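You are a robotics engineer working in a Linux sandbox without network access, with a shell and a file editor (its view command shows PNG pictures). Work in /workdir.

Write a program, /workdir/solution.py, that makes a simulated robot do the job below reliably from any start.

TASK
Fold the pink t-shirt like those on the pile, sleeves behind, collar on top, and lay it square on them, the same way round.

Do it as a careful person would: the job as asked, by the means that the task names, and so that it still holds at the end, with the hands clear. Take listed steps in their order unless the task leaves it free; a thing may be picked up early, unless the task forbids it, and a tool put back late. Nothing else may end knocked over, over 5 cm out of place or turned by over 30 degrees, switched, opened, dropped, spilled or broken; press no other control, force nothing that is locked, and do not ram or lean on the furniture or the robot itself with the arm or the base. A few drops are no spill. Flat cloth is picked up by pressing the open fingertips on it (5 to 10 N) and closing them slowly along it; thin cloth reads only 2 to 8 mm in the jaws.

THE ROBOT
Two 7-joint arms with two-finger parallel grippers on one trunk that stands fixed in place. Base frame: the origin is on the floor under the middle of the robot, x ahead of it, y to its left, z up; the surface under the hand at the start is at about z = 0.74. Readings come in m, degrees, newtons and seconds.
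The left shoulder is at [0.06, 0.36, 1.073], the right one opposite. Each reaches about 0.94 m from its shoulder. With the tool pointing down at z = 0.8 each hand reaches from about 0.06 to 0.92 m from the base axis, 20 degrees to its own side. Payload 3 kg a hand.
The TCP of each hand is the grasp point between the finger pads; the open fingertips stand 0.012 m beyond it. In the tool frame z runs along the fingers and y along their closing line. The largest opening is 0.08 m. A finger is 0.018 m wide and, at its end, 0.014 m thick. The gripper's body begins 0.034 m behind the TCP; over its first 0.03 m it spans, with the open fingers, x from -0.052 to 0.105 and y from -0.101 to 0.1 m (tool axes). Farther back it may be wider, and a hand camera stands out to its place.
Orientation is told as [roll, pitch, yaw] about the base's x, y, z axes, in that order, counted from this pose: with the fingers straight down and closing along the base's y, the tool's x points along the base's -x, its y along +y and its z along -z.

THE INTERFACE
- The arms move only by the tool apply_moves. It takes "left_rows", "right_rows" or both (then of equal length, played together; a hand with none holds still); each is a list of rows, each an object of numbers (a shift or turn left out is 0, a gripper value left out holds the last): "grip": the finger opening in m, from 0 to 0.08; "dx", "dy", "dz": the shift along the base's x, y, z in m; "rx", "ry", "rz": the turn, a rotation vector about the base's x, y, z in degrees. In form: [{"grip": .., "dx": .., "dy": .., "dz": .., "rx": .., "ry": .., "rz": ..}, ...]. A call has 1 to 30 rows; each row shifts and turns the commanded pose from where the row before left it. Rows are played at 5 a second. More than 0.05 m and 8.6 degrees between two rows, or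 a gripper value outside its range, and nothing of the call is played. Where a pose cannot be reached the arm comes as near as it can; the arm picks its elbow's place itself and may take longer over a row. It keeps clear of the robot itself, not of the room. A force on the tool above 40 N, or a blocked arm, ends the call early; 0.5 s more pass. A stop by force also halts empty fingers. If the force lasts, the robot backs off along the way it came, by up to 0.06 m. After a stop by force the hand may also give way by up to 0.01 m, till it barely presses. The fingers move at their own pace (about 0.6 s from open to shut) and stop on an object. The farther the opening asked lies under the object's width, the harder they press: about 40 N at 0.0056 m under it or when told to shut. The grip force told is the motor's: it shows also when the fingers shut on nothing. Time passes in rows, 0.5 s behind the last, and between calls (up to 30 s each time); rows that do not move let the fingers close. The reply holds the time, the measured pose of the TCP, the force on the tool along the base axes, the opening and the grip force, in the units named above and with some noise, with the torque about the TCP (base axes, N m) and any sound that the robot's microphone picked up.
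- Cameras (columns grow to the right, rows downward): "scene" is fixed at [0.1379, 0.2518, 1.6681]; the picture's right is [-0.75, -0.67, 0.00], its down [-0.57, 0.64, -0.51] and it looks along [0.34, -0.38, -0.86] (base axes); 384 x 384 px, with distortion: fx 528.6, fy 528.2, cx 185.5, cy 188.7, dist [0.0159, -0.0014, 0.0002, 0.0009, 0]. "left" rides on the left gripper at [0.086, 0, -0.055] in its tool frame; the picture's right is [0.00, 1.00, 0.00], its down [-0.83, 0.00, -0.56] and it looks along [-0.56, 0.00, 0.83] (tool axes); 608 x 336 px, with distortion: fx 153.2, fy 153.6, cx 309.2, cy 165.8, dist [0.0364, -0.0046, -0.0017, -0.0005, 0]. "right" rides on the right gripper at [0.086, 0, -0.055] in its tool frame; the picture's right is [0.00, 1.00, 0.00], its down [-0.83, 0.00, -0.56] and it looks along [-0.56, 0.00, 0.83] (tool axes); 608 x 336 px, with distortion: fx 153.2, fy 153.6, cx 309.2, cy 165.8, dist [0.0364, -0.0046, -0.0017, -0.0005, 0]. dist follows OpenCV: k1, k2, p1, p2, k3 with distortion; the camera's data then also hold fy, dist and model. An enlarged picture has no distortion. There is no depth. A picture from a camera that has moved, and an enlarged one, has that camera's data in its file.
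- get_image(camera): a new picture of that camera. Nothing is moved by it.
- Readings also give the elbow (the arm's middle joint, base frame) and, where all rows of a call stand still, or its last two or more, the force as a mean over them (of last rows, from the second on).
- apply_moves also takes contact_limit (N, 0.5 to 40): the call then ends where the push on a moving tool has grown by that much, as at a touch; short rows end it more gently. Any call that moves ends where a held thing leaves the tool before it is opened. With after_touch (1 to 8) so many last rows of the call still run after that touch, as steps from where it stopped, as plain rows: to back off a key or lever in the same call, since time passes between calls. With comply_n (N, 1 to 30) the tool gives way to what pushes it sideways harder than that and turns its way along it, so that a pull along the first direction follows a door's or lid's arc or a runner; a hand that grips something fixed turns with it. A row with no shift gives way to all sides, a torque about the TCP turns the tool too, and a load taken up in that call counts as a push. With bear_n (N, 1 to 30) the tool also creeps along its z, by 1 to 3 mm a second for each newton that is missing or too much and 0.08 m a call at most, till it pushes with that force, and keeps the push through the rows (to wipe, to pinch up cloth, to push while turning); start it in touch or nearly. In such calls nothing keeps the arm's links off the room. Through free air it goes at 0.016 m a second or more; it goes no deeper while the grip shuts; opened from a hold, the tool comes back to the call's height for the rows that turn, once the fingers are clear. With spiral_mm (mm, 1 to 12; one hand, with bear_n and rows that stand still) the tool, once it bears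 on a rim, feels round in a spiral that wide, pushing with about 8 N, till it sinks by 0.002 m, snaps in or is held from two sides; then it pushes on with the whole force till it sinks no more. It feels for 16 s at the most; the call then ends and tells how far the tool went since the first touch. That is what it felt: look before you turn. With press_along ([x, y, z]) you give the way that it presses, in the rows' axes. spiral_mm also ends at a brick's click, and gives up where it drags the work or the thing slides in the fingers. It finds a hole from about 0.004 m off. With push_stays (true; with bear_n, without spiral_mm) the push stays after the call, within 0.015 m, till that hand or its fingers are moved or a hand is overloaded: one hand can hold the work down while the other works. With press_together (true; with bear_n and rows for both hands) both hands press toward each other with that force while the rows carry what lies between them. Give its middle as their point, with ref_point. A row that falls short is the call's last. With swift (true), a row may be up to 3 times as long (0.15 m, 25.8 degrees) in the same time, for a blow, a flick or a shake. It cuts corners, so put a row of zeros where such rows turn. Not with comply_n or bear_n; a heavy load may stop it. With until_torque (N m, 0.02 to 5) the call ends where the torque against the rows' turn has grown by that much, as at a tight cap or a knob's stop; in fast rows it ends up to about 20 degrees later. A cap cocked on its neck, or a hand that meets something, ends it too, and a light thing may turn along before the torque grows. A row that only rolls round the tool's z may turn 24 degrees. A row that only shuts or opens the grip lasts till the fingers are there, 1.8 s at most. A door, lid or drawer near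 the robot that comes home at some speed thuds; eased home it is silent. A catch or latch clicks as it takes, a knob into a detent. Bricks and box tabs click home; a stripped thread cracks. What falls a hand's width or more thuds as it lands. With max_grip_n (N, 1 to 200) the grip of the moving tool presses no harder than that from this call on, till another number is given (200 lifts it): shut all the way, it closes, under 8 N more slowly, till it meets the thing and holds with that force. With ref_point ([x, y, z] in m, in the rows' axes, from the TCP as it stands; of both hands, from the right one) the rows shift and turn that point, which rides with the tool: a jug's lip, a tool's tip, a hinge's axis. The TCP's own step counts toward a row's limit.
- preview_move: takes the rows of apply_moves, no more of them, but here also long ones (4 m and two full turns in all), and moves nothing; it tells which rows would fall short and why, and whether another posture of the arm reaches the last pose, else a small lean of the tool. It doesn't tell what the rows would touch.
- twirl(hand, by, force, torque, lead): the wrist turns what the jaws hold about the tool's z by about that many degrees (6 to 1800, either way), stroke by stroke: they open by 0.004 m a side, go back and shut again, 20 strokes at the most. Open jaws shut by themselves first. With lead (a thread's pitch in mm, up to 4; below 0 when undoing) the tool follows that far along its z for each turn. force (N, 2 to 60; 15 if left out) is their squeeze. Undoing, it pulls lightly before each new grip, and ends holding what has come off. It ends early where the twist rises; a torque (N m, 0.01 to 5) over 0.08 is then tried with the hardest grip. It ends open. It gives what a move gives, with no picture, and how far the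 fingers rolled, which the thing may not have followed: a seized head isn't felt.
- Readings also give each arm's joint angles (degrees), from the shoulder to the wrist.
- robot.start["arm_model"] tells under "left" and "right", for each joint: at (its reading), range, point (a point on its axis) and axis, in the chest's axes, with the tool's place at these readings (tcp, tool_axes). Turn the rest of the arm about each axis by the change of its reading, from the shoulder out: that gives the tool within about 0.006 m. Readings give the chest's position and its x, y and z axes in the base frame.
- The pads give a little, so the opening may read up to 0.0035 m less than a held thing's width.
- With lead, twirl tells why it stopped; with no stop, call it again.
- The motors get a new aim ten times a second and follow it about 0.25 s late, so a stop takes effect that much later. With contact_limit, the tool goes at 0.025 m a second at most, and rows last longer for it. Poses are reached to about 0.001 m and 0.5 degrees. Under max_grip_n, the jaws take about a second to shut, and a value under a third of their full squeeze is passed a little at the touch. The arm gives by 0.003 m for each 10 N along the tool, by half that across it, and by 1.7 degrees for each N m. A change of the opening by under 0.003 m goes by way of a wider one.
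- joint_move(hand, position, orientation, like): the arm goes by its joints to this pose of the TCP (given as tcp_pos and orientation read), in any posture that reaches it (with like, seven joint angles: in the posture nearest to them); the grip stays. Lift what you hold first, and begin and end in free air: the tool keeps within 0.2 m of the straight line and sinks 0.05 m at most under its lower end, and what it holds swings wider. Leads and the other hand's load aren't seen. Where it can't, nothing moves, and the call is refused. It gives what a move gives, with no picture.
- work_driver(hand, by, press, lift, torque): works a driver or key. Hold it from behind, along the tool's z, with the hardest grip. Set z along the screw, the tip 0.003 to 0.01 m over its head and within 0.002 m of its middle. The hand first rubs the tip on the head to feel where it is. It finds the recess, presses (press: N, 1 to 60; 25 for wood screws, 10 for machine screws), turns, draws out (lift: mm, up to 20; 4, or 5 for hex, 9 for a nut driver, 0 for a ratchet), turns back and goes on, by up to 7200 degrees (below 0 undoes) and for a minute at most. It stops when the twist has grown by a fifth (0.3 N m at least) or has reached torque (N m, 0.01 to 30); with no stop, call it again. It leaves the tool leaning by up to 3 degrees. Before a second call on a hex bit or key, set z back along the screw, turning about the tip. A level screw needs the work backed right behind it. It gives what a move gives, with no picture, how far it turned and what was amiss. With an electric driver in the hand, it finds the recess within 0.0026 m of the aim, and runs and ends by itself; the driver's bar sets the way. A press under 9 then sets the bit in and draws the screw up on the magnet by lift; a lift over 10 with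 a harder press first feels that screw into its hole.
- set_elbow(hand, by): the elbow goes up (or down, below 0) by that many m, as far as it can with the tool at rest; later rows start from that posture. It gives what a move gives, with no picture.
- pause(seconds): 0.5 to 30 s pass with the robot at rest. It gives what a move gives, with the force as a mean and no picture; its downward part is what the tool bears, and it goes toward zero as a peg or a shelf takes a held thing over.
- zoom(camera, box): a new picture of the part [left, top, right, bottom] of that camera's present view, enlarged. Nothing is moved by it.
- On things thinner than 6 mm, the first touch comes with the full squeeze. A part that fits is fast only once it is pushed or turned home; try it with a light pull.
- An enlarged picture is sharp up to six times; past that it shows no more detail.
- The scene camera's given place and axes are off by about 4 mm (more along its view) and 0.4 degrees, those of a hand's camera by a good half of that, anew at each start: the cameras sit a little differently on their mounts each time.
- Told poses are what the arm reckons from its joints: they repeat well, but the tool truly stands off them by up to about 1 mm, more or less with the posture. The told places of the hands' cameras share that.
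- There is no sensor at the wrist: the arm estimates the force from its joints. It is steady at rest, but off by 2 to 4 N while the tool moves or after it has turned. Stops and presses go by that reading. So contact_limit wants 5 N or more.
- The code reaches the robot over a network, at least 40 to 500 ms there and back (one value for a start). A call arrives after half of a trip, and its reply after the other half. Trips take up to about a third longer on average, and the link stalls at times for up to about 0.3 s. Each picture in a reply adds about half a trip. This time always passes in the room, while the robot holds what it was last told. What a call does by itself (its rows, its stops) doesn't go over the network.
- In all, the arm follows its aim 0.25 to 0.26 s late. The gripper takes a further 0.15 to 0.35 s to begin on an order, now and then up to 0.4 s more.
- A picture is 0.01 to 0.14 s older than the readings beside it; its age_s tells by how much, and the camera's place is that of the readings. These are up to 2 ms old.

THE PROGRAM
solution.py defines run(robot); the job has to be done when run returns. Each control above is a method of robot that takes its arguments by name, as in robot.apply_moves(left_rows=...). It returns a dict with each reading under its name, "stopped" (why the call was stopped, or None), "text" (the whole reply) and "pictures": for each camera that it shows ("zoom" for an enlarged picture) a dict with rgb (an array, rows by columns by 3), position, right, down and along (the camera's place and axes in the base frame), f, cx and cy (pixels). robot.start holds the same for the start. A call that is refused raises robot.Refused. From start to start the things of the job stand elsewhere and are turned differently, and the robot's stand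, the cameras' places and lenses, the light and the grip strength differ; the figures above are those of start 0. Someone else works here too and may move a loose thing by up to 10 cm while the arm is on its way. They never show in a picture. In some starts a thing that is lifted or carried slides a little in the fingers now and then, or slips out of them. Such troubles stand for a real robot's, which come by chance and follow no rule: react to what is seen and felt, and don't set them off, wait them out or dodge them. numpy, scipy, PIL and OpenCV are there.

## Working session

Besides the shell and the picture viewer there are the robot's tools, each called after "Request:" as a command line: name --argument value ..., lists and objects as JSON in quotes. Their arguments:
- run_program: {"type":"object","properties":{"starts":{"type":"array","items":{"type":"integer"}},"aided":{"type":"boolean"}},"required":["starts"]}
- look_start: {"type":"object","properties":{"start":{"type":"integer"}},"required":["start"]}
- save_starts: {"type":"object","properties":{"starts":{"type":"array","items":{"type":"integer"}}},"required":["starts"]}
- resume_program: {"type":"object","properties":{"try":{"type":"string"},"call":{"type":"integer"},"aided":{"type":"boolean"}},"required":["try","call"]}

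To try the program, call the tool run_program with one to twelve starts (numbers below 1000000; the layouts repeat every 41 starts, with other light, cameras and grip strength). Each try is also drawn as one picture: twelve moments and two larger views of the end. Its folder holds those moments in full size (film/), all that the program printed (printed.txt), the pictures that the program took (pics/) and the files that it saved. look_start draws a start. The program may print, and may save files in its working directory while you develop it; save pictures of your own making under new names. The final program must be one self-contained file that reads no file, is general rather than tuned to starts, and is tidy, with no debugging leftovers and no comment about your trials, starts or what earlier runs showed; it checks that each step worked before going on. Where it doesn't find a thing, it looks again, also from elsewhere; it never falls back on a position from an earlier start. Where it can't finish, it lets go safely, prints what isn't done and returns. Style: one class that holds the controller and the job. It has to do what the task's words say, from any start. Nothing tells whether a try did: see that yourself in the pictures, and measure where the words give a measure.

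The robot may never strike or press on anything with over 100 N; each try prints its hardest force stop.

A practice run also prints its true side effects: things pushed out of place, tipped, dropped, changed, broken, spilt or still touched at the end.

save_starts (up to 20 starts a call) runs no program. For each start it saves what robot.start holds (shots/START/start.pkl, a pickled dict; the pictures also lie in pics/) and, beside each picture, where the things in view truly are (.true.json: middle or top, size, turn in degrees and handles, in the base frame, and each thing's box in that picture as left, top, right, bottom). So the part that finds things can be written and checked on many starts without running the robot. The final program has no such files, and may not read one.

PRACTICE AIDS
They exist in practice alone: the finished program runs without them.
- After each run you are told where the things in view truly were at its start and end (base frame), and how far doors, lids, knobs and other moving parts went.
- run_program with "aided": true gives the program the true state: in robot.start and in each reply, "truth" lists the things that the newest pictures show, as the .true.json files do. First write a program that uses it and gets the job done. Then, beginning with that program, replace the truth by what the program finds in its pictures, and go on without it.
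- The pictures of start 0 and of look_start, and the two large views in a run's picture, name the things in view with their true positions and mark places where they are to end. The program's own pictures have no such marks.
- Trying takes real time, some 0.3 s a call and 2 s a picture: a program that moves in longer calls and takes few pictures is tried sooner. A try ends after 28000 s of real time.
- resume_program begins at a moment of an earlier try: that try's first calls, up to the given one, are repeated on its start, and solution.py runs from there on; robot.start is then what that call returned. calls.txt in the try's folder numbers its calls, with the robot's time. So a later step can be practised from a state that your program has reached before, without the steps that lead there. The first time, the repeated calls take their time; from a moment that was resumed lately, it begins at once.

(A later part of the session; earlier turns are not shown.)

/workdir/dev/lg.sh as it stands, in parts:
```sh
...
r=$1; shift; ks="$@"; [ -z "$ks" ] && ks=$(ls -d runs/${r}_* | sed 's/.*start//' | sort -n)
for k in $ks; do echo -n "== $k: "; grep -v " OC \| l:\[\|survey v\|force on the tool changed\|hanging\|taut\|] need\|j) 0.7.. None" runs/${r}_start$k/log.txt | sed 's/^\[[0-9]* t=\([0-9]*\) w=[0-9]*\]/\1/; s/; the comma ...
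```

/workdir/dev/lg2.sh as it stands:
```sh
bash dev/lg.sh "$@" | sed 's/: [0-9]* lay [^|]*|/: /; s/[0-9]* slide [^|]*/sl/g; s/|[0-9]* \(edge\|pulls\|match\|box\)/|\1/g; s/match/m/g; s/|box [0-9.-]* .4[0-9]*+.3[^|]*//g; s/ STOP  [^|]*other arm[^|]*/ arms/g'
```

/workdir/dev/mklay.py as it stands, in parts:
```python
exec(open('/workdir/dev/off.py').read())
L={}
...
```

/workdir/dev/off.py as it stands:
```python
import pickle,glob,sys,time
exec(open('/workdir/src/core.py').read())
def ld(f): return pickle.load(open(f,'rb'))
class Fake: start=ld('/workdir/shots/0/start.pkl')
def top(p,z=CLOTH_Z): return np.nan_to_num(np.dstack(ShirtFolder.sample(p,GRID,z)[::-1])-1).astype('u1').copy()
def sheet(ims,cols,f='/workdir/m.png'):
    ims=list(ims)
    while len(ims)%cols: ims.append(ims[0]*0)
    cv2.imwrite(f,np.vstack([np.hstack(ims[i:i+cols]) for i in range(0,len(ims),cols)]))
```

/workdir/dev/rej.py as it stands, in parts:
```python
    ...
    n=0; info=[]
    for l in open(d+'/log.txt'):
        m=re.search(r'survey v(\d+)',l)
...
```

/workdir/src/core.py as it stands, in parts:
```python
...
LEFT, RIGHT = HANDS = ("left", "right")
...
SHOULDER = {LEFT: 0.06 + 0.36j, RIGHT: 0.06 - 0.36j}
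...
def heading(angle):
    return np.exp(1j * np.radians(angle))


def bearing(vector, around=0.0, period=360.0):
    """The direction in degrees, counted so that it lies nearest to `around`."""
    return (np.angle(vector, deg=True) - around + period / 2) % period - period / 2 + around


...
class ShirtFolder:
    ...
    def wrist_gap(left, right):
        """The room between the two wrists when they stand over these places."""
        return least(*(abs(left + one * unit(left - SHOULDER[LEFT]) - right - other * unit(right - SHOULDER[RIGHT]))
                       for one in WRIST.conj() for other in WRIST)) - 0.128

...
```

View /workdir/m.png

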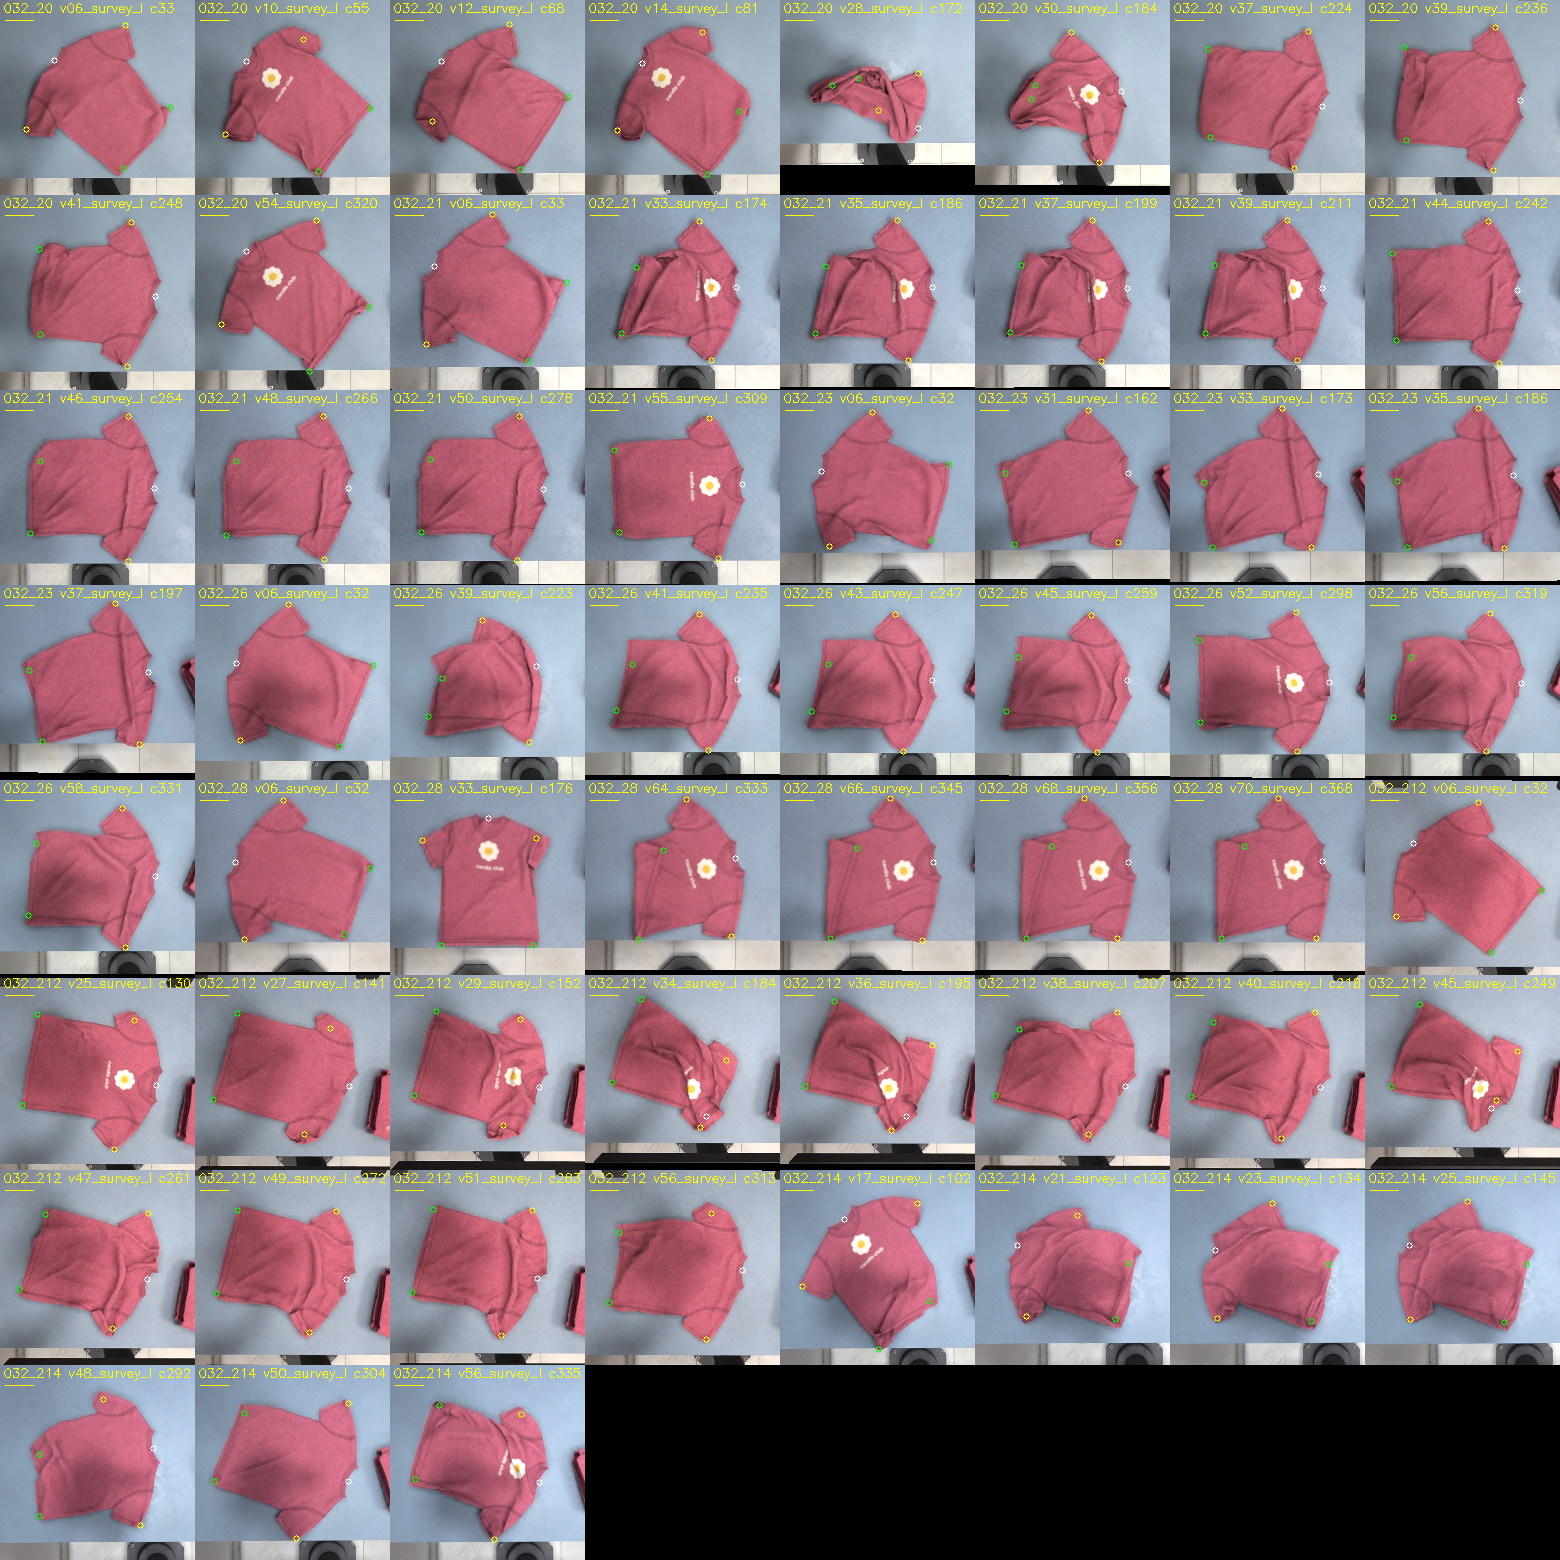

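```bash
cd /workdir && cat > dev/e25.py <<'E'
exec(open('/workdir/dev/off.py').read())
out=[]
for d in sorted(glob.glob('runs/0[23]*_start*')):
    if int(d[5:8])<28 or int(d[5:8])>32: continue
    L=open(d+'/log.txt').read().split('\n')
    for i,l in enumerate(L):
        m=re.search(r'pinch l:\[(.*?)\] \[(.*?)\] q\[(.*?)\].* r:\[(.*?)\] \[(.*?)\] q\[(.*?)\]',l)
        if not m: continue
        a,b=eval(m[1]),eval(m[4])
        if a[2]>.78 or b[2]>.78: continue
        a,b=complex(*a[:2]),complex(*b[:2])
        if abs(a-b)>.22: continue
        ev=[]
        for k in L[max(i-3,0):i]+['|']+L[i+1:i+6]:
            if 'survey' in k and '|' in ev: break
            if k=='|': ev.append('|')
            if 'STOP' in k and 'force' not in k: ev.append('BLOCK' if 'blocked' in k else 'arm' if 'other arm' in k else 'reach')
        out.append((round(abs(a-SHOULDER[LEFT]),3),d[5:].replace('start',''),np.round(a,3),np.round(b,3),round(float(bearing(a-b))),round(abs(a-b),3),round(float(ShirtFolder.wrist_gap(a,b)),3),m[2],m[3],m[6],' '.join(ev)))
out.sort(key=lambda o:o[0])
for k,o in enumerate(out):
    if k<22 or o[-1]!='|': print(*o)
print(len(out))
E
python dev/e25.py; grep -n "STOP\|pinch" runs/032_start26/log.txt | sed -n 8,16p | cut -c1-260
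```

```text
0.345 030_95 (0.39+0.258j) (0.325+0.119j) 65 0.153 -0.014 0,-4,-108 134,-137,-75,17 33,24,-42,20 | reach reach reach reach
0.345 031_164 (0.345+0.164j) (0.339+0.016j) 88 0.149 0.021 0,0,-90 27,1,-24,1 25,22,-39,17 |
0.346 032_24 (0.361+0.188j) (0.334+0.038j) 80 0.152 0.024 0,0,-94 26,0,-16,0 28,22,-37,18 |
0.349 030_94 (0.38+0.22j) (0.321+0.081j) 67 0.151 -0.001 0,-2,-107 20,5,11,1 26,28,-45,22 reach |
0.352 031_137 (0.37+0.192j) (0.316+0.047j) 70 0.155 0.016 0,0,-106 34,-1,18,0 29,23,-39,19 |
0.352 031_166 (0.325+0.129j) (0.276-0.009j) 70 0.147 0.019 0,0,-102 48,-2,19,1 21,27,-54,15 |
0.352 032_27 (0.361+0.178j) (0.306+0.036j) 69 0.153 0.017 0,0,-106 39,-2,22,2 24,27,-46,19 |
0.353 031_142 (0.371+0.192j) (0.31+0.054j) 66 0.151 0.006 0,-2,-106 21,6,1,1 30,22,-40,16 |
0.355 029_82 (0.394+0.239j) (0.327+0.086j) 66 0.167 0.004 0,-1,-109 21,2,14,1 41,14,-24,19 |
0.355 032_212 (0.366+0.18j) (0.311+0.034j) 69 0.155 0.02 0,0,-105 24,2,-19,1 34,18,-33,16 |
0.358 030_94 (0.373+0.185j) (0.328+0.042j) 73 0.15 0.019 0,0,-106 25,1,-11,1 21,29,-46,22 |
0.358 031_135 (0.374+0.188j) (0.317+0.044j) 69 0.156 0.015 0,0,-104 35,-1,20,1 23,27,-45,20 |
0.361 028_51 (0.378+0.19j) (0.322+0.042j) 69 0.158 0.016 0,0,-108 34,-2,16,2 34,18,-31,17 |
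0.362 029_89 (0.382+0.195j) (0.321+0.021j) 71 0.184 0.038 0,0,-104 22,1,-14,2 31,18,-34,15 |
0.364 028_53 (0.364+0.16j) (0.318-0.005j) 75 0.171 0.043 0,0,-104 50,-8,38,4 20,26,-47,16 |
0.365 029_92 (0.374+0.173j) (0.32+0.005j) 72 0.176 0.041 1,0,-102 46,-6,37,3 24,23,-43,16 |
0.372 029_87 (0.417+0.258j) (0.362+0.091j) 72 0.176 0.013 0,0,-107 23,-2,18,3 29,24,-35,25 |
0.374 028_44 (0.354+0.129j) (0.301-0.027j) 71 0.165 0.037 0,0,-104 46,-3,17,3 23,21,-47,12 |
0.377 029_85 (0.356+0.126j) (0.301-0.04j) 72 0.175 0.047 0,0,-104 47,-4,18,4 26,18,-44,10 |
0.378 030_132 (0.428+0.27j) (0.355+0.132j) 62 0.156 -0.024 0,-6,-111 2,12,16,6 42,14,-26,17 BLOCK |
0.386 028_52 (0.413+0.204j) (0.352+0.053j) 68 0.163 0.011 1,0,-115 30,-2,15,3 34,16,-27,19 |
0.389 030_101 (0.397+0.166j) (0.336+0.024j) 67 0.155 0.013 0,0,-108 41,-6,20,6 27,22,-34,18 BLOCK |
0.397 032_26 (0.436+0.23j) (0.384+0.079j) 71 0.159 0.005 0,-2,-104 22,0,20,5 37,14,-20,20 | BLOCK
0.446 032_20 (0.352+0.023j) (0.419-0.107j) 117 0.146 0.009 0,-3,-60 32,11,-29,7 46,-7,22,10 arm | arm arm arm
0.559 029_93 (0.581+0.156j) (0.551-0.002j) 79 0.161 0.013 0,0,-101 8,12,-17,24 27,8,-12,29 | arm
0.573 032_27 (0.58+0.119j) (0.539-0.034j) 75 0.158 0.014 0,0,-105 40,-14,19,26 7,26,-34,30 | arm arm
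0.584 029_85 (0.562+0.061j) (0.534-0.11j) 81 0.173 0.027 0,0,-99 43,-11,15,26 6,19,-28,23 | arm
0.587 028_44 (0.569+0.068j) (0.54-0.087j) 79 0.158 0.013 0,0,-101 38,-7,10,26 5,22,-31,26 | arm
0.591 028_41 (0.609+0.142j) (0.557+0.007j) 69 0.145 -0.005 0,-2,-111 20,1,2,27 13,23,-29,30 | arm arm
0.601 030_94 (0.612+0.123j) (0.559-0.028j) 71 0.16 0.012 0,0,-109 20,3,-5,27 6,27,-35,33 | arm
115
30:[45 t=104 w=739] STOP stopped in row 1 (right hand): the force on the tool changed by as much as was asked; the commanded pose now l []
36:[53 t=120 w=784] STOP stopped in row 1 (left hand): the force on the tool changed by as much as was asked; the commanded pose now li []
37:[54 t=126 w=836] pinch l:[0.8224,0.3195,0.7545] [0,0,-113] q[7,-6,6,53] F[0,2,6] o=0.0043 r:[0.6067,0.038,0.754] [0,0,67] q[31,6,-7,37] F[-1,-1,6] o=0.0041
45:[62 t=146 w=936] STOP stopped in row 1 (left hand): the force on the tool changed by as much as was asked; the commanded pose now li []
50:[70 t=165 w=1028] STOP stopped in row 1 (left hand): the force on the tool changed by as much as was asked; the commanded pose now li []
51:[71 t=168 w=1062] pinch l:[0.4355,0.2299,0.7565] [0,-2,-104] q[22,0,20,5] F[2,2,7] o=0.0048 r:[0.3845,0.0792,0.7562] [0,-2,76] q[37,14,-20,20] F[0,2,6] o=0.0052
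53:[72 t=169 w=1075] STOP stopped in row 2 (left hand): the arm was blocked (arm near the other arm); the commanded pose is now the meas []
58:[81 t=184 w=1155] pinch l:[0.8096,0.1232,0.7582] [0,-8,-71] q[14,4,4,49] F[-1,-1,5] o=0.0039 r:[0.5701,-0.2788,1.2705] [0,11,0] q[4,4,2,104] F[-1,2,0] o=0.0799
60:[86 t=199 w=1299] STOP stopped in row 1 (right hand): the force on the tool changed by as much as was asked; the commanded pose now l []
```

```bash
cd /workdir && cat > dev/e26.py <<'E'
exec(open('/workdir/dev/off.py').read())
out=[]
for d in sorted(glob.glob('runs/0[23]*_start*')):
    if int(d[5:8])<28 or int(d[5:8])>32: continue
    L=open(d+'/log.txt').read().split('\n')
    for i,l in enumerate(L):
        if '] taut' in l: sp=float(l.split()[-1])-.03
        if '] lay' in l and l.split()[6]=='-1':
            w=l.split(); at=complex(w[4]); ang=float(w[5]); st=float(w[-1]); al=heading(ang); drag=-1j*al
            a=at-st*drag+sp/2*al; b=a-sp*al
            ev=[k[k.find('STOP'):][:90] for k in L[i+1:i+2] if 'STOP' in k]
            out.append((round(abs(a-SHOULDER[LEFT]),3),d[5:].replace('start',''),w[1],np.round(a,3),np.round(b,3),ang,round(sp,3),w[8],st,ev))
out.sort(key=lambda o:o[0])
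for k,o in enumerate(out):
    if k<12 or o[-1] or k%12==0: print(k,*o)
print(len(out))
E
python dev/e26.py; grep -n "" runs/032_start23/calls.txt | sed -n 215,219p | cut -c1-400; ls runs/032_start23/film
```

```text
0 0.345 028_46 t=33 (0.394+0.447j) (0.349-0.065j) 85.0 0.514 0.032 0.47 []
1 0.345 029_83 t=38 (0.394+0.447j) (0.349-0.066j) 85.0 0.515 0.016 0.47 []
2 0.345 029_84 t=41 (0.4+0.3j) (0.4-0.24j) 90.0 0.54 0.003 0.47 []
3 0.345 030_100 t=36 (0.405+0.357j) (0.359-0.175j) 85.0 0.534 0.022 0.47 []
4 0.345 030_94 t=36 (0.405+0.356j) (0.359-0.174j) 85.0 0.532 0.023 0.47 []
5 0.345 030_99 t=36 (0.394+0.446j) (0.349-0.065j) 85.0 0.513 0.037 0.47 []
6 0.345 031_137 t=35 (0.4+0.301j) (0.4-0.241j) 90.0 0.542 0.009 0.47 []
7 0.345 032_212 t=408 (0.385+0.477j) (0.339-0.055j) 85.0 0.534 0.021 0.47 []
8 0.345 032_213 t=548 (0.4+0.304j) (0.363-0.122j) 85.0 0.428 0.116 0.47 []
9 0.345 032_214 t=222 (0.382+0.485j) (0.341+0.017j) 85.0 0.469 0.053 0.47 []
10 0.345 032_23 t=34 (0.404+0.388j) (0.359-0.127j) 85.0 0.517 0.047 0.47 []
11 0.345 032_23 t=289 (0.403+0.396j) (0.36-0.094j) 85.0 0.491 0.04 0.47 []
12 0.345 032_23 t=499 (0.404+0.387j) (0.359-0.126j) 85.0 0.515 0.048 0.47 ['STOP stopped in row 9 (left hand): the arm was blocked; the commanded pose is now the meas']
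24 0.346 030_95 t=42 (0.405+0.391j) (0.359-0.129j) 85.0 0.522 0.052 0.47 []
26 0.346 032_20 t=358 (0.404+0.323j) (0.36-0.181j) 85.0 0.506 0.053 0.47 ['STOP stopped in row 6 (left hand): the arm was blocked; the commanded pose is now the meas']
36 0.346 032_214 t=91 (0.374+0.506j) (0.329-0.004j) 85.0 0.512 0.031 0.47 []
48 0.347 029_85 t=35 (0.4+0.292j) (0.4-0.232j) 90.0 0.524 0.007 0.47 []
60 0.347 032_213 t=262 (0.405+0.395j) (0.359-0.133j) 85.0 0.53 0.036 0.47 []
64 0.347 032_23 t=549 (0.404+0.403j) (0.36-0.102j) 85.0 0.507 0.032 0.47 ['STOP stopped in row 7 (left hand): the arm was blocked; the commanded pose is now the meas']
72 0.348 028_42 t=38 (0.395+0.455j) (0.349-0.074j) 85.0 0.531 0.012 0.47 []
79 0.348 032_23 t=617 (0.405+0.4j) (0.358-0.138j) 85.0 0.54 0.035 0.47 ['STOP stopped in row 7 (left hand): the arm was blocked (forearm on something outside); the']
84 0.348 032_26 t=648 (0.4+0.433j) (0.4-0.093j) 90.0 0.526 0.031 0.47 []
96 0.349 032_23 t=909 (0.406+0.405j) (0.358-0.143j) 85.0 0.55 0.03 0.47 []
108 0.35 032_214 t=144 (0.374+0.516j) (0.281-0.013j) 80.0 0.537 0.04 0.47 []
120 0.352 032_23 t=671 (0.412+0.363j) (0.372-0.101j) 85.0 0.465 0.073 0.47 []
126 0.353 032_25 t=345 (0.413+0.374j) (0.371-0.112j) 85.0 0.488 0.055 0.47 ['STOP stopped in row 10 (left hand): the arm was blocked (forearm on something outside); th']
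132 0.356 029_92 t=38 (0.416+0.344j) (0.368-0.202j) 85.0 0.548 0.035 0.47 []
144 0.366 028_47 t=41 (0.424+0.389j) (0.379-0.127j) 85.0 0.518 0.036 0.47 []
150
215:215 508.3 s apply_moves
216:216 509.7 s apply_moves
217:217 511.2 s apply_moves
218:218 514.3 s apply_moves
219:219 514.4 s zoom
00_0s.png
01_40s.png
02_65s.png
03_103s.png
04_155s.png
05_227s.png
06_283s.png
07_399s.png
08_557s.png
09_728s.png
10_811s.png
11_917s.png
```

```bash
cd /workdir && for r in 23 25 20; do grep "pinch\|blocked\|\] lay" runs/032_start$r/log.txt | awk '/\] lay/ && $7==-1 {print p2; print p1; print "   lay"} /blocked/{print "   BLOCKED"} {p2=p1; p1=$0}' | sed 's/ F\[[^]]*\]//g; s/ w=[0-9]*//; s/ r:.*//' | paste -sd' ' | sed 's/lay  */lay /g; s/lay \[/\n[/g; s/BLOCKED /BLOCKED\n/g' | cut -c1-200; done
```

```text
[6 t=9] pinch l:[0.7528,0.0861,0.7568] [0,0,-55] q[14,10,-12,49] o=0.0023 [12 t=27] pinch l:[0.5999,0.3697,0.9805] [0,0,-90] q[-7,6,0,48] o=0.0023    
[117 t=264] pinch l:[0.7407,0.2102,0.7624] [0,0,-56] q[27,-17,21,42] o=0.0023 [123 t=280] pinch l:[0.6008,0.37,0.9794] [0,0,-90] q[26,-28,4,48] o=0.0023    
[136 t=309] pinch l:[0.7257,-0.1027,0.7576] [0,-16,-8] q[47,-18,13,38] o=0.0035 [142 t=330] pinch l:[0.6004,0.3703,0.9794] [0,0,-90] q[22,-23,3,48] o=0.0032    
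[201 t=474] pinch l:[0.4451,0.2699,0.7549] [0,0,-130] q[38,-15,44,9] o=0.0023 [207 t=490] pinch l:[0.6002,0.37,0.9798] [0,0,-90] q[40,-41,6,48] o=0.0023    lay BLOCKED
   BLOCKED
[223 t=522] pinch l:[0.659,0.3353,0.7571] [0,0,15] q[33,-29,38,33] o=0.0023 [229 t=540] pinch l:[0.5999,0.3694,0.9794] [0,0,-90] q[46,-48,8,48] o=0.0023    lay BLOCKED
   BLOCKED
[256 t=590] pinch l:[0.6438,0.3305,0.7596] [0,0,17] q[34,-29,38,32] o=0.0043 [262 t=607] pinch l:[0.6,0.3696,0.9804] [0,0,-90] q[48,-49,8,49] o=0.0041    lay BLOCKED
   BLOCKED
[280 t=648] pinch l:[0.6722,0.3494,0.7546] [0,0,-13] q[29,-28,36,34] o=0.0014 [286 t=664] pinch l:[0.5999,0.3706,0.979] [0,0,-90] q[43,-45,7,49] o=0.0012    
[308 t=709] pinch l:[0.7444,0.3879,0.7549] [0,0,4] q[23,-30,37,44] o=0.002 [314 t=725] pinch l:[0.5998,0.3698,0.9791] [0,0,-90] q[37,-38,5,49] o=0.002    
[328 t=753] pinch l:[0.784,0.3937,0.7558] [0,0,-29] q[12,-20,23,47] o=0.0026 [334 t=769] pinch l:[0.5996,0.3703,0.9798] [0,0,-90] q[18,-20,2,48] o=0.0023    
[347 t=799] pinch l:[0.789,0.3587,0.7559] [0,0,-31] q[14,-19,23,48] o=0.0026 [353 t=813] pinch l:[0.5997,0.3703,0.9799] [0,0,-90] q[19,-20,3,48] o=0.0026    
[366 t=842] pinch l:[0.7804,0.3698,0.7571] [0,0,-10] q[20,-27,31,48] o=0.0026 [372 t=859] pinch l:[0.6003,0.3709,0.9793] [0,0,-90] q[30,-31,4,48] o=0.0023    
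[385 t=886] pinch l:[0.7837,0.3829,0.7568] [0,0,-16] q[19,-27,32,49] o=0.0026 [391 t=901] pinch l:[0.6006,0.3712,0.98] [0,0,-90] q[31,-33,4,48] o=0.0026    lay
[6 t=13] pinch l:[0.6737,0.1455,0.7572] [0,0,-18] q[14,5,-6,33] o=0.0042 [12 t=32] pinch l:[0.5973,0.371,0.9797] [0,0,-90] q[-4,2,0,48] o=0.0035    
[145 t=321] pinch l:[0.57,0.1004,0.76] [0,0,-30] q[47,-18,25,27] o=0.0019 [151 t=337] pinch l:[0.5972,0.3714,0.9797] [0,0,-90] q[42,-43,6,49] o=0.0019    lay BLOCKED
   BLOCKED
[167 t=370] pinch l:[0.6214,0.3426,0.7573] [0,0,-157] q[25,-20,29,26] o=0.0035 [173 t=387] pinch l:[0.5983,0.3694,0.9796] [0,0,-90] q[33,-35,4,49] o=0.0035    
[187 t=420] pinch l:[0.7719,0.407,0.7564] [0,0,-7] q[14,-22,27,46] o=0.0035 [193 t=436] pinch l:[0.5987,0.3707,0.979] [0,0,-90] q[20,-21,3,48] o=0.0032    
[206 t=463] pinch l:[0.8141,0.3157,0.7584] [0,0,-59] q[13,-14,17,51] o=0.0045 [212 t=478] pinch l:[0.5982,0.3704,0.9793] [0,0,-90] q[16,-18,2,49] o=0.0042    lay
[6 t=11] pinch l:[0.5667,0.0493,0.7566] [0,0,-25] q[22,9,-12,27] o=0.0025 [12 t=28] pinch l:[0.5005,0.3568,0.9796] [0,0,-90] q[4,-4,-1,45] o=0.0023    
[85 t=234] pinch l:[0.2918,0.0417,0.7548] [0,0,-68] q[38,9,-31,7] o=0.003 [91 t=251] pinch l:[0.4999,0.3574,0.9797] [0,0,-90] q[7,-6,-2,45] o=0.003    
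[104 t=283] pinch l:[0.7864,0.2974,0.756] [0,0,-11] q[12,-10,12,46] o=0.0025 [110 t=302] pinch l:[0.4997,0.3576,0.9793] [0,0,-90] q[18,-18,-5,45] o=0.0025    
[123 t=332] pinch l:[0.7684,0.3216,0.757] [0,0,5] q[19,-19,24,44] o=0.0037 [129 t=350] pinch l:[0.5004,0.3577,0.979] [0,0,-90] q[30,-30,-8,46] o=0.0032    lay BLOCKED
   BLOCKED
[145 t=384] pinch l:[0.5235,0.3173,0.7688] [0,0,6] q[17,-9,16,15] o=0.0035 [151 t=407] pinch l:[0.4997,0.3582,0.9803] [0,0,-90] q[29,-29,-8,45] o=0.0032    
[188 t=512] pinch l:[0.2903,0.0352,0.7545] [0,0,-74] q[41,8,-26,7] o=0.003 [194 t=530] pinch l:[0.5004,0.3558,0.9793] [0,0,-90] q[12,-11,-3,45] o=0.003    
[293 t=783] pinch l:[0.3178,-0.1385,0.7557] [0,0,-62] q[41,19,-29,25] o=0.0025 [299 t=801] pinch l:[0.4996,0.3566,0.98] [0,0,-90] q[4,-3,-1,45] o=0.0023    lay
```

View /workdir/runs/032_start23/film/08_557s.png

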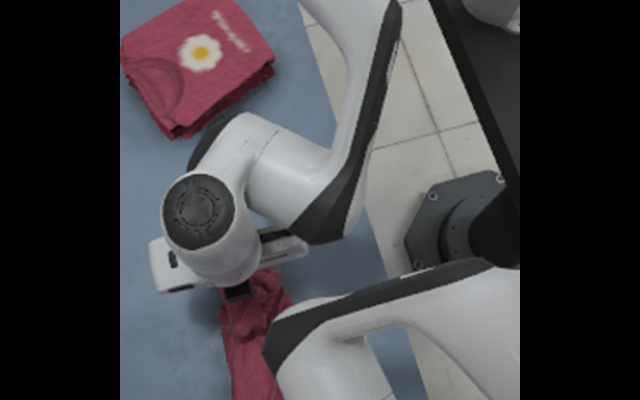

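```bash
cd /workdir && cat dev/score.py; cat dev/e23.py; python dev/e23.py runs/03[012]_* | cut -c1-200
```

```text
# score.py pkls: truth of the stacked packet in the true pile frame
exec(open('/workdir/dev/off.py').read())
for f in sys.argv[1:]:
    p=ld(f); T=p['truth']; t=[t for t in T if t['name']=='pink t-shirt'][0]; P=max([t for t in T if t['name'].startswith('folded')],key=lambda t:t['centre'][2],default=None)
    if len(sys.argv)==2: print(t); print(P)
    if P is None: print(f,'no pile'); continue
    c=complex(*P['centre'][:2]); ax=heading([v for k,v in P.items() if 'turn' in k or 'yaw' in k][0]+90)
    L=lambda q:(complex(*q[:2])-c)/ax
    C=np.array([L(q) for q in t['corners']]); C=C[np.argsort(np.angle(C))]
    mm=lambda z:f"{z.real*1000:4.0f},{z.imag*1000:4.0f}"
    print(f.split('/')[1][:12].ljust(12),'NR',mm(C[0]),'FR',mm(C[1]),'FL',mm(C[2]),'NL',mm(C[3]),'neck',mm(L(t['neck'])),'mid',mm(L(t['centre'])),'top',t['top_z'],'pile est',mm((p['pile'][0]-c)/ax),round(float(bearing(p['pile'][1]/ax)),1))
exec(open('/workdir/dev/off.py').read())
import re
R=[]
for d in sys.argv[1:]:
  boxes=[]; last=None
  for l in open(d+'/log.txt'):
      if '] box' in l: last=l.split()
      if '] stack' in l: boxes.append(last)
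  for f,b in zip(sorted(glob.glob(d+'/*check_stack*pkl')),boxes):
    p=ld(f); T=p['truth']; t=[t for t in T if t['name']=='pink t-shirt'][0]
    s=ShirtFolder(Fake); s.table=p['table']; s.pile=Frame(*p['pile']); c,ax=s.pile
    L=lambda q:(complex(*q[:2])-c)/ax
    C=np.array([L(q) for q in t['corners']]); C=C[np.argsort(np.angle(C))]
    size=complex(b[6]); fl=complex(b[8])
    a=s.apart(s.on_bar(s.over_pile(size.imag-.044,-.1,.03,25)),.012)
    tl,tr=[np.degrees(1)*a[h].tilt/ax for h in HANDS]
    si=s.find_shirt(p,PILE_Z+.016); O=(si.outline-c)/ax; pk=s.find_stacked(p)
    near=lambda y:O.real[(abs(O.imag-y)<.02)&(O.real<0)].mean()
    R.append((c.real,f"{d[5:].replace('start',''):8} {c.real:.2f}{c.imag:+.2f} {bearing(ax):3.0f} L{tl.real:4.0f}{tl.imag:4.0f} R{tr.real:4.0f}{tr.imag:4.0f} len{size.real*1e3:4.0f} fl{fl.real*1e3:3.0f}{fl.imag*1e3:4.0f} | near{C[3].real*1e3:5.0f}{C[0].real*1e3:5.0f} y{(C[3]+C[0]).imag*500:4.0f} neck{L(t['neck']).real*1e3:4.0f}{L(t['neck']).imag*1e3:4.0f} far y{(C[1]+C[2]).imag*500:4.0f} w{(C[2]-C[1]).imag*1e3:4.0f} mid{L(t['centre']).real*1e3:4.0f}{L(t['centre']).imag*1e3:4.0f}"))
for r in sorted(R): print(r[1])
030_101  0.41-0.33  -4 L   5 -10 R -19   3 len 242 fl  7  -3 | near -112 -126 y   7 neck 105   6 far y -12 w 204 mid -14  -0
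031_171  0.41-0.25 -15 L   9 -10 R -18 -10 len 258 fl 29  -2 | near -124 -134 y   3 neck 103 -13 far y   1 w 226 mid -17  -3
031_142  0.41-0.33  -4 L   5 -12 R -18   4 len 254 fl  1  -7 | near -118 -135 y   5 neck 105 -15 far y  -6 w 215 mid -14  -1
032_212  0.42-0.25 -15 L   9 -10 R -17 -10 len 246 fl 14   2 | near  -93 -115 y  -1 neck 124  -8 far y -14 w 226 mid   6  -4
032_24   0.42-0.23  -3 L   7 -11 R -13  -4 len 244 fl 11  -2 | near -100 -108 y  -1 neck 120   2 far y -15 w 215 mid   3  -3
032_27   0.44-0.35   9 L   1 -13 R  -2   8 len 232 fl 12  -7 | near -105 -110 y   6 neck 129   7 far y  -1 w 216 mid   5   3
031_164  0.47-0.25  14 L   1 -10 R   1   4 len 247 fl 11  -6 | near -118 -108 y  -1 neck 112   4 far y -16 w 234 mid  -2  -9
030_100  0.47-0.46   6 L   2 -15 R   3   6 len 246 fl  7  -6 | near -116 -108 y   0 neck 111  16 far y  -4 w 211 mid  -4   3
031_166  0.47-0.44   7 L   2 -16 R   2   8 len 247 fl 10 -13 | near -116 -118 y   4 neck 115   2 far y   2 w 235 mid  -6  -2
030_95   0.49-0.29 -16 L  14 -12 R  -2  -1 len 239 fl 17   3 | near  -98 -122 y   8 neck 120   4 far y  -7 w 211 mid  -2  -1
030_96   0.49-0.35  10 L   2 -11 R   2   3 len 252 fl 17 -15 | near -114 -126 y   7 neck 130 -18 far y -10 w 216 mid  -6   0
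031_137  0.50-0.35  10 L   2 -12 R   2   4 len 249 fl 15   1 | near -115 -106 y  -4 neck 120  24 far y   7 w 200 mid  -1   1
030_94   0.54-0.41  -3 L   7 -13 R   4   1 len 255 fl 13   3 | near -114 -107 y   2 neck 118   9 far y   4 w 202 mid  -2   3
031_135  0.54-0.41  -3 L   7 -12 R   4  -0 len 249 fl  6  -6 | near -109 -115 y   0 neck 115   6 far y  -5 w 238 mid  -4  -2
030_132  0.56-0.20  13 L   4  -9 R   6  -0 len 259 fl 24  -1 | near -118 -124 y   1 neck 126  -8 far y  -9 w 199 mid  -9  -3
031_138  0.59-0.20  -6 L  13 -12 R   5   2 len 247 fl 24   0 | near -107 -111 y   2 neck 123  -6 far y   4 w 196 mid  -4  -1
030_97   0.59-0.21  -6 L  14 -12 R   6   2 len 256 fl 26 -11 | near -117 -108 y -10 neck 129  -9 far y -17 w 234 mid   2 -12
031_168  0.62-0.27  23 L   1 -12 R   9   2 len 251 fl 13  -4 | near -107 -117 y   2 neck 119  15 far y   1 w 203 mid  -6  -1
030_98   0.63-0.38   4 L   7 -13 R   8  -1 len 250 fl 16   2 | near -115 -113 y  -0 neck 123  26 far y   3 w 238 mid  -2   2
032_25   0.64-0.42   1 L   9 -15 R   8  -1 len 243 fl 13  -1 | near -116 -110 y   2 neck 112  21 far y  24 w 207 mid  -6  12
032_25   0.64-0.42   1 L   9 -14 R   9  -2 len 247 fl  6  -2 | near -105 -109 y   2 neck 113  32 far y  31 w 201 mid  -4  14
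032_23   0.64-0.36  23 L   1 -12 R  10  -0 len 251 fl 19  -8 | near -117 -108 y -10 neck 118   6 far y  -6 w 239 mid  -2  -9
032_21   0.64-0.36 -22 L  20 -10 R   8   2 len 247 fl 11   0 | near -114 -119 y  -2 neck 100   7 far y  23 w 216 mid -17  10
030_99   0.65-0.26   8 L   8 -11 R  10  -1 len 245 fl 17  10 | near -110 -110 y  -0 neck 121  24 far y  19 w 199 mid  -3   5
031_140  0.65-0.26   9 L   7 -11 R  10  -1 len 238 fl 13   2 | near -104 -108 y  -1 neck 125   5 far y  -4 w 198 mid   2   1
031_170  0.70-0.28  28 L   1 -13 R  13  -0 len 245 fl 16   2 | near -112 -114 y   4 neck 115  18 far y   3 w 200 mid  -9   3
030_129  0.70-0.29  28 L   1 -14 R  13   1 len 250 fl 18 -15 | near -117 -113 y  -2 neck 117   1 far y   4 w 214 mid  -5  -2
032_213  0.72-0.42  26 L   8 -50 R  13 -11 len 249 fl 21  -8 | near -117 -110 y   4 neck 122  27 far y  23 w 219 mid  -7  14
031_172  0.72-0.42  25 L   9 -51 R  13 -11 len 245 fl 11   3 | near -111 -111 y  -6 neck 121   6 far y  15 w 211 mid  -3   2
031_172  0.72-0.42  25 L   9 -50 R  13 -11 len 258 fl 17   2 | near -123 -119 y  -4 neck 115  25 far y  20 w 221 mid -12  10
032_213  0.72-0.42  26 L   8 -50 R  13 -11 len 250 fl 17   0 | near -115 -113 y   1 neck 121  28 far y  29 w 200 mid  -9  15
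032_22   0.73-0.35  12 L  10 -19 R  14  -5 len 247 fl 12   8 | near -110 -108 y  -2 neck 125  17 far y  18 w 187 mid  -3  14
032_22   0.73-0.35  12 L  11 -21 R  14  -4 len 253 fl 13   0 | near -109 -103 y  -3 neck 122  10 far y  21 w 207 mid  -4  15
032_28   0.76-0.41 -20 L  46 -23 R  13   3 len 243 fl 16  -0 | near -156 -112 y  -3 neck  -0  58 far y  42 w 178 mid -60  34
```

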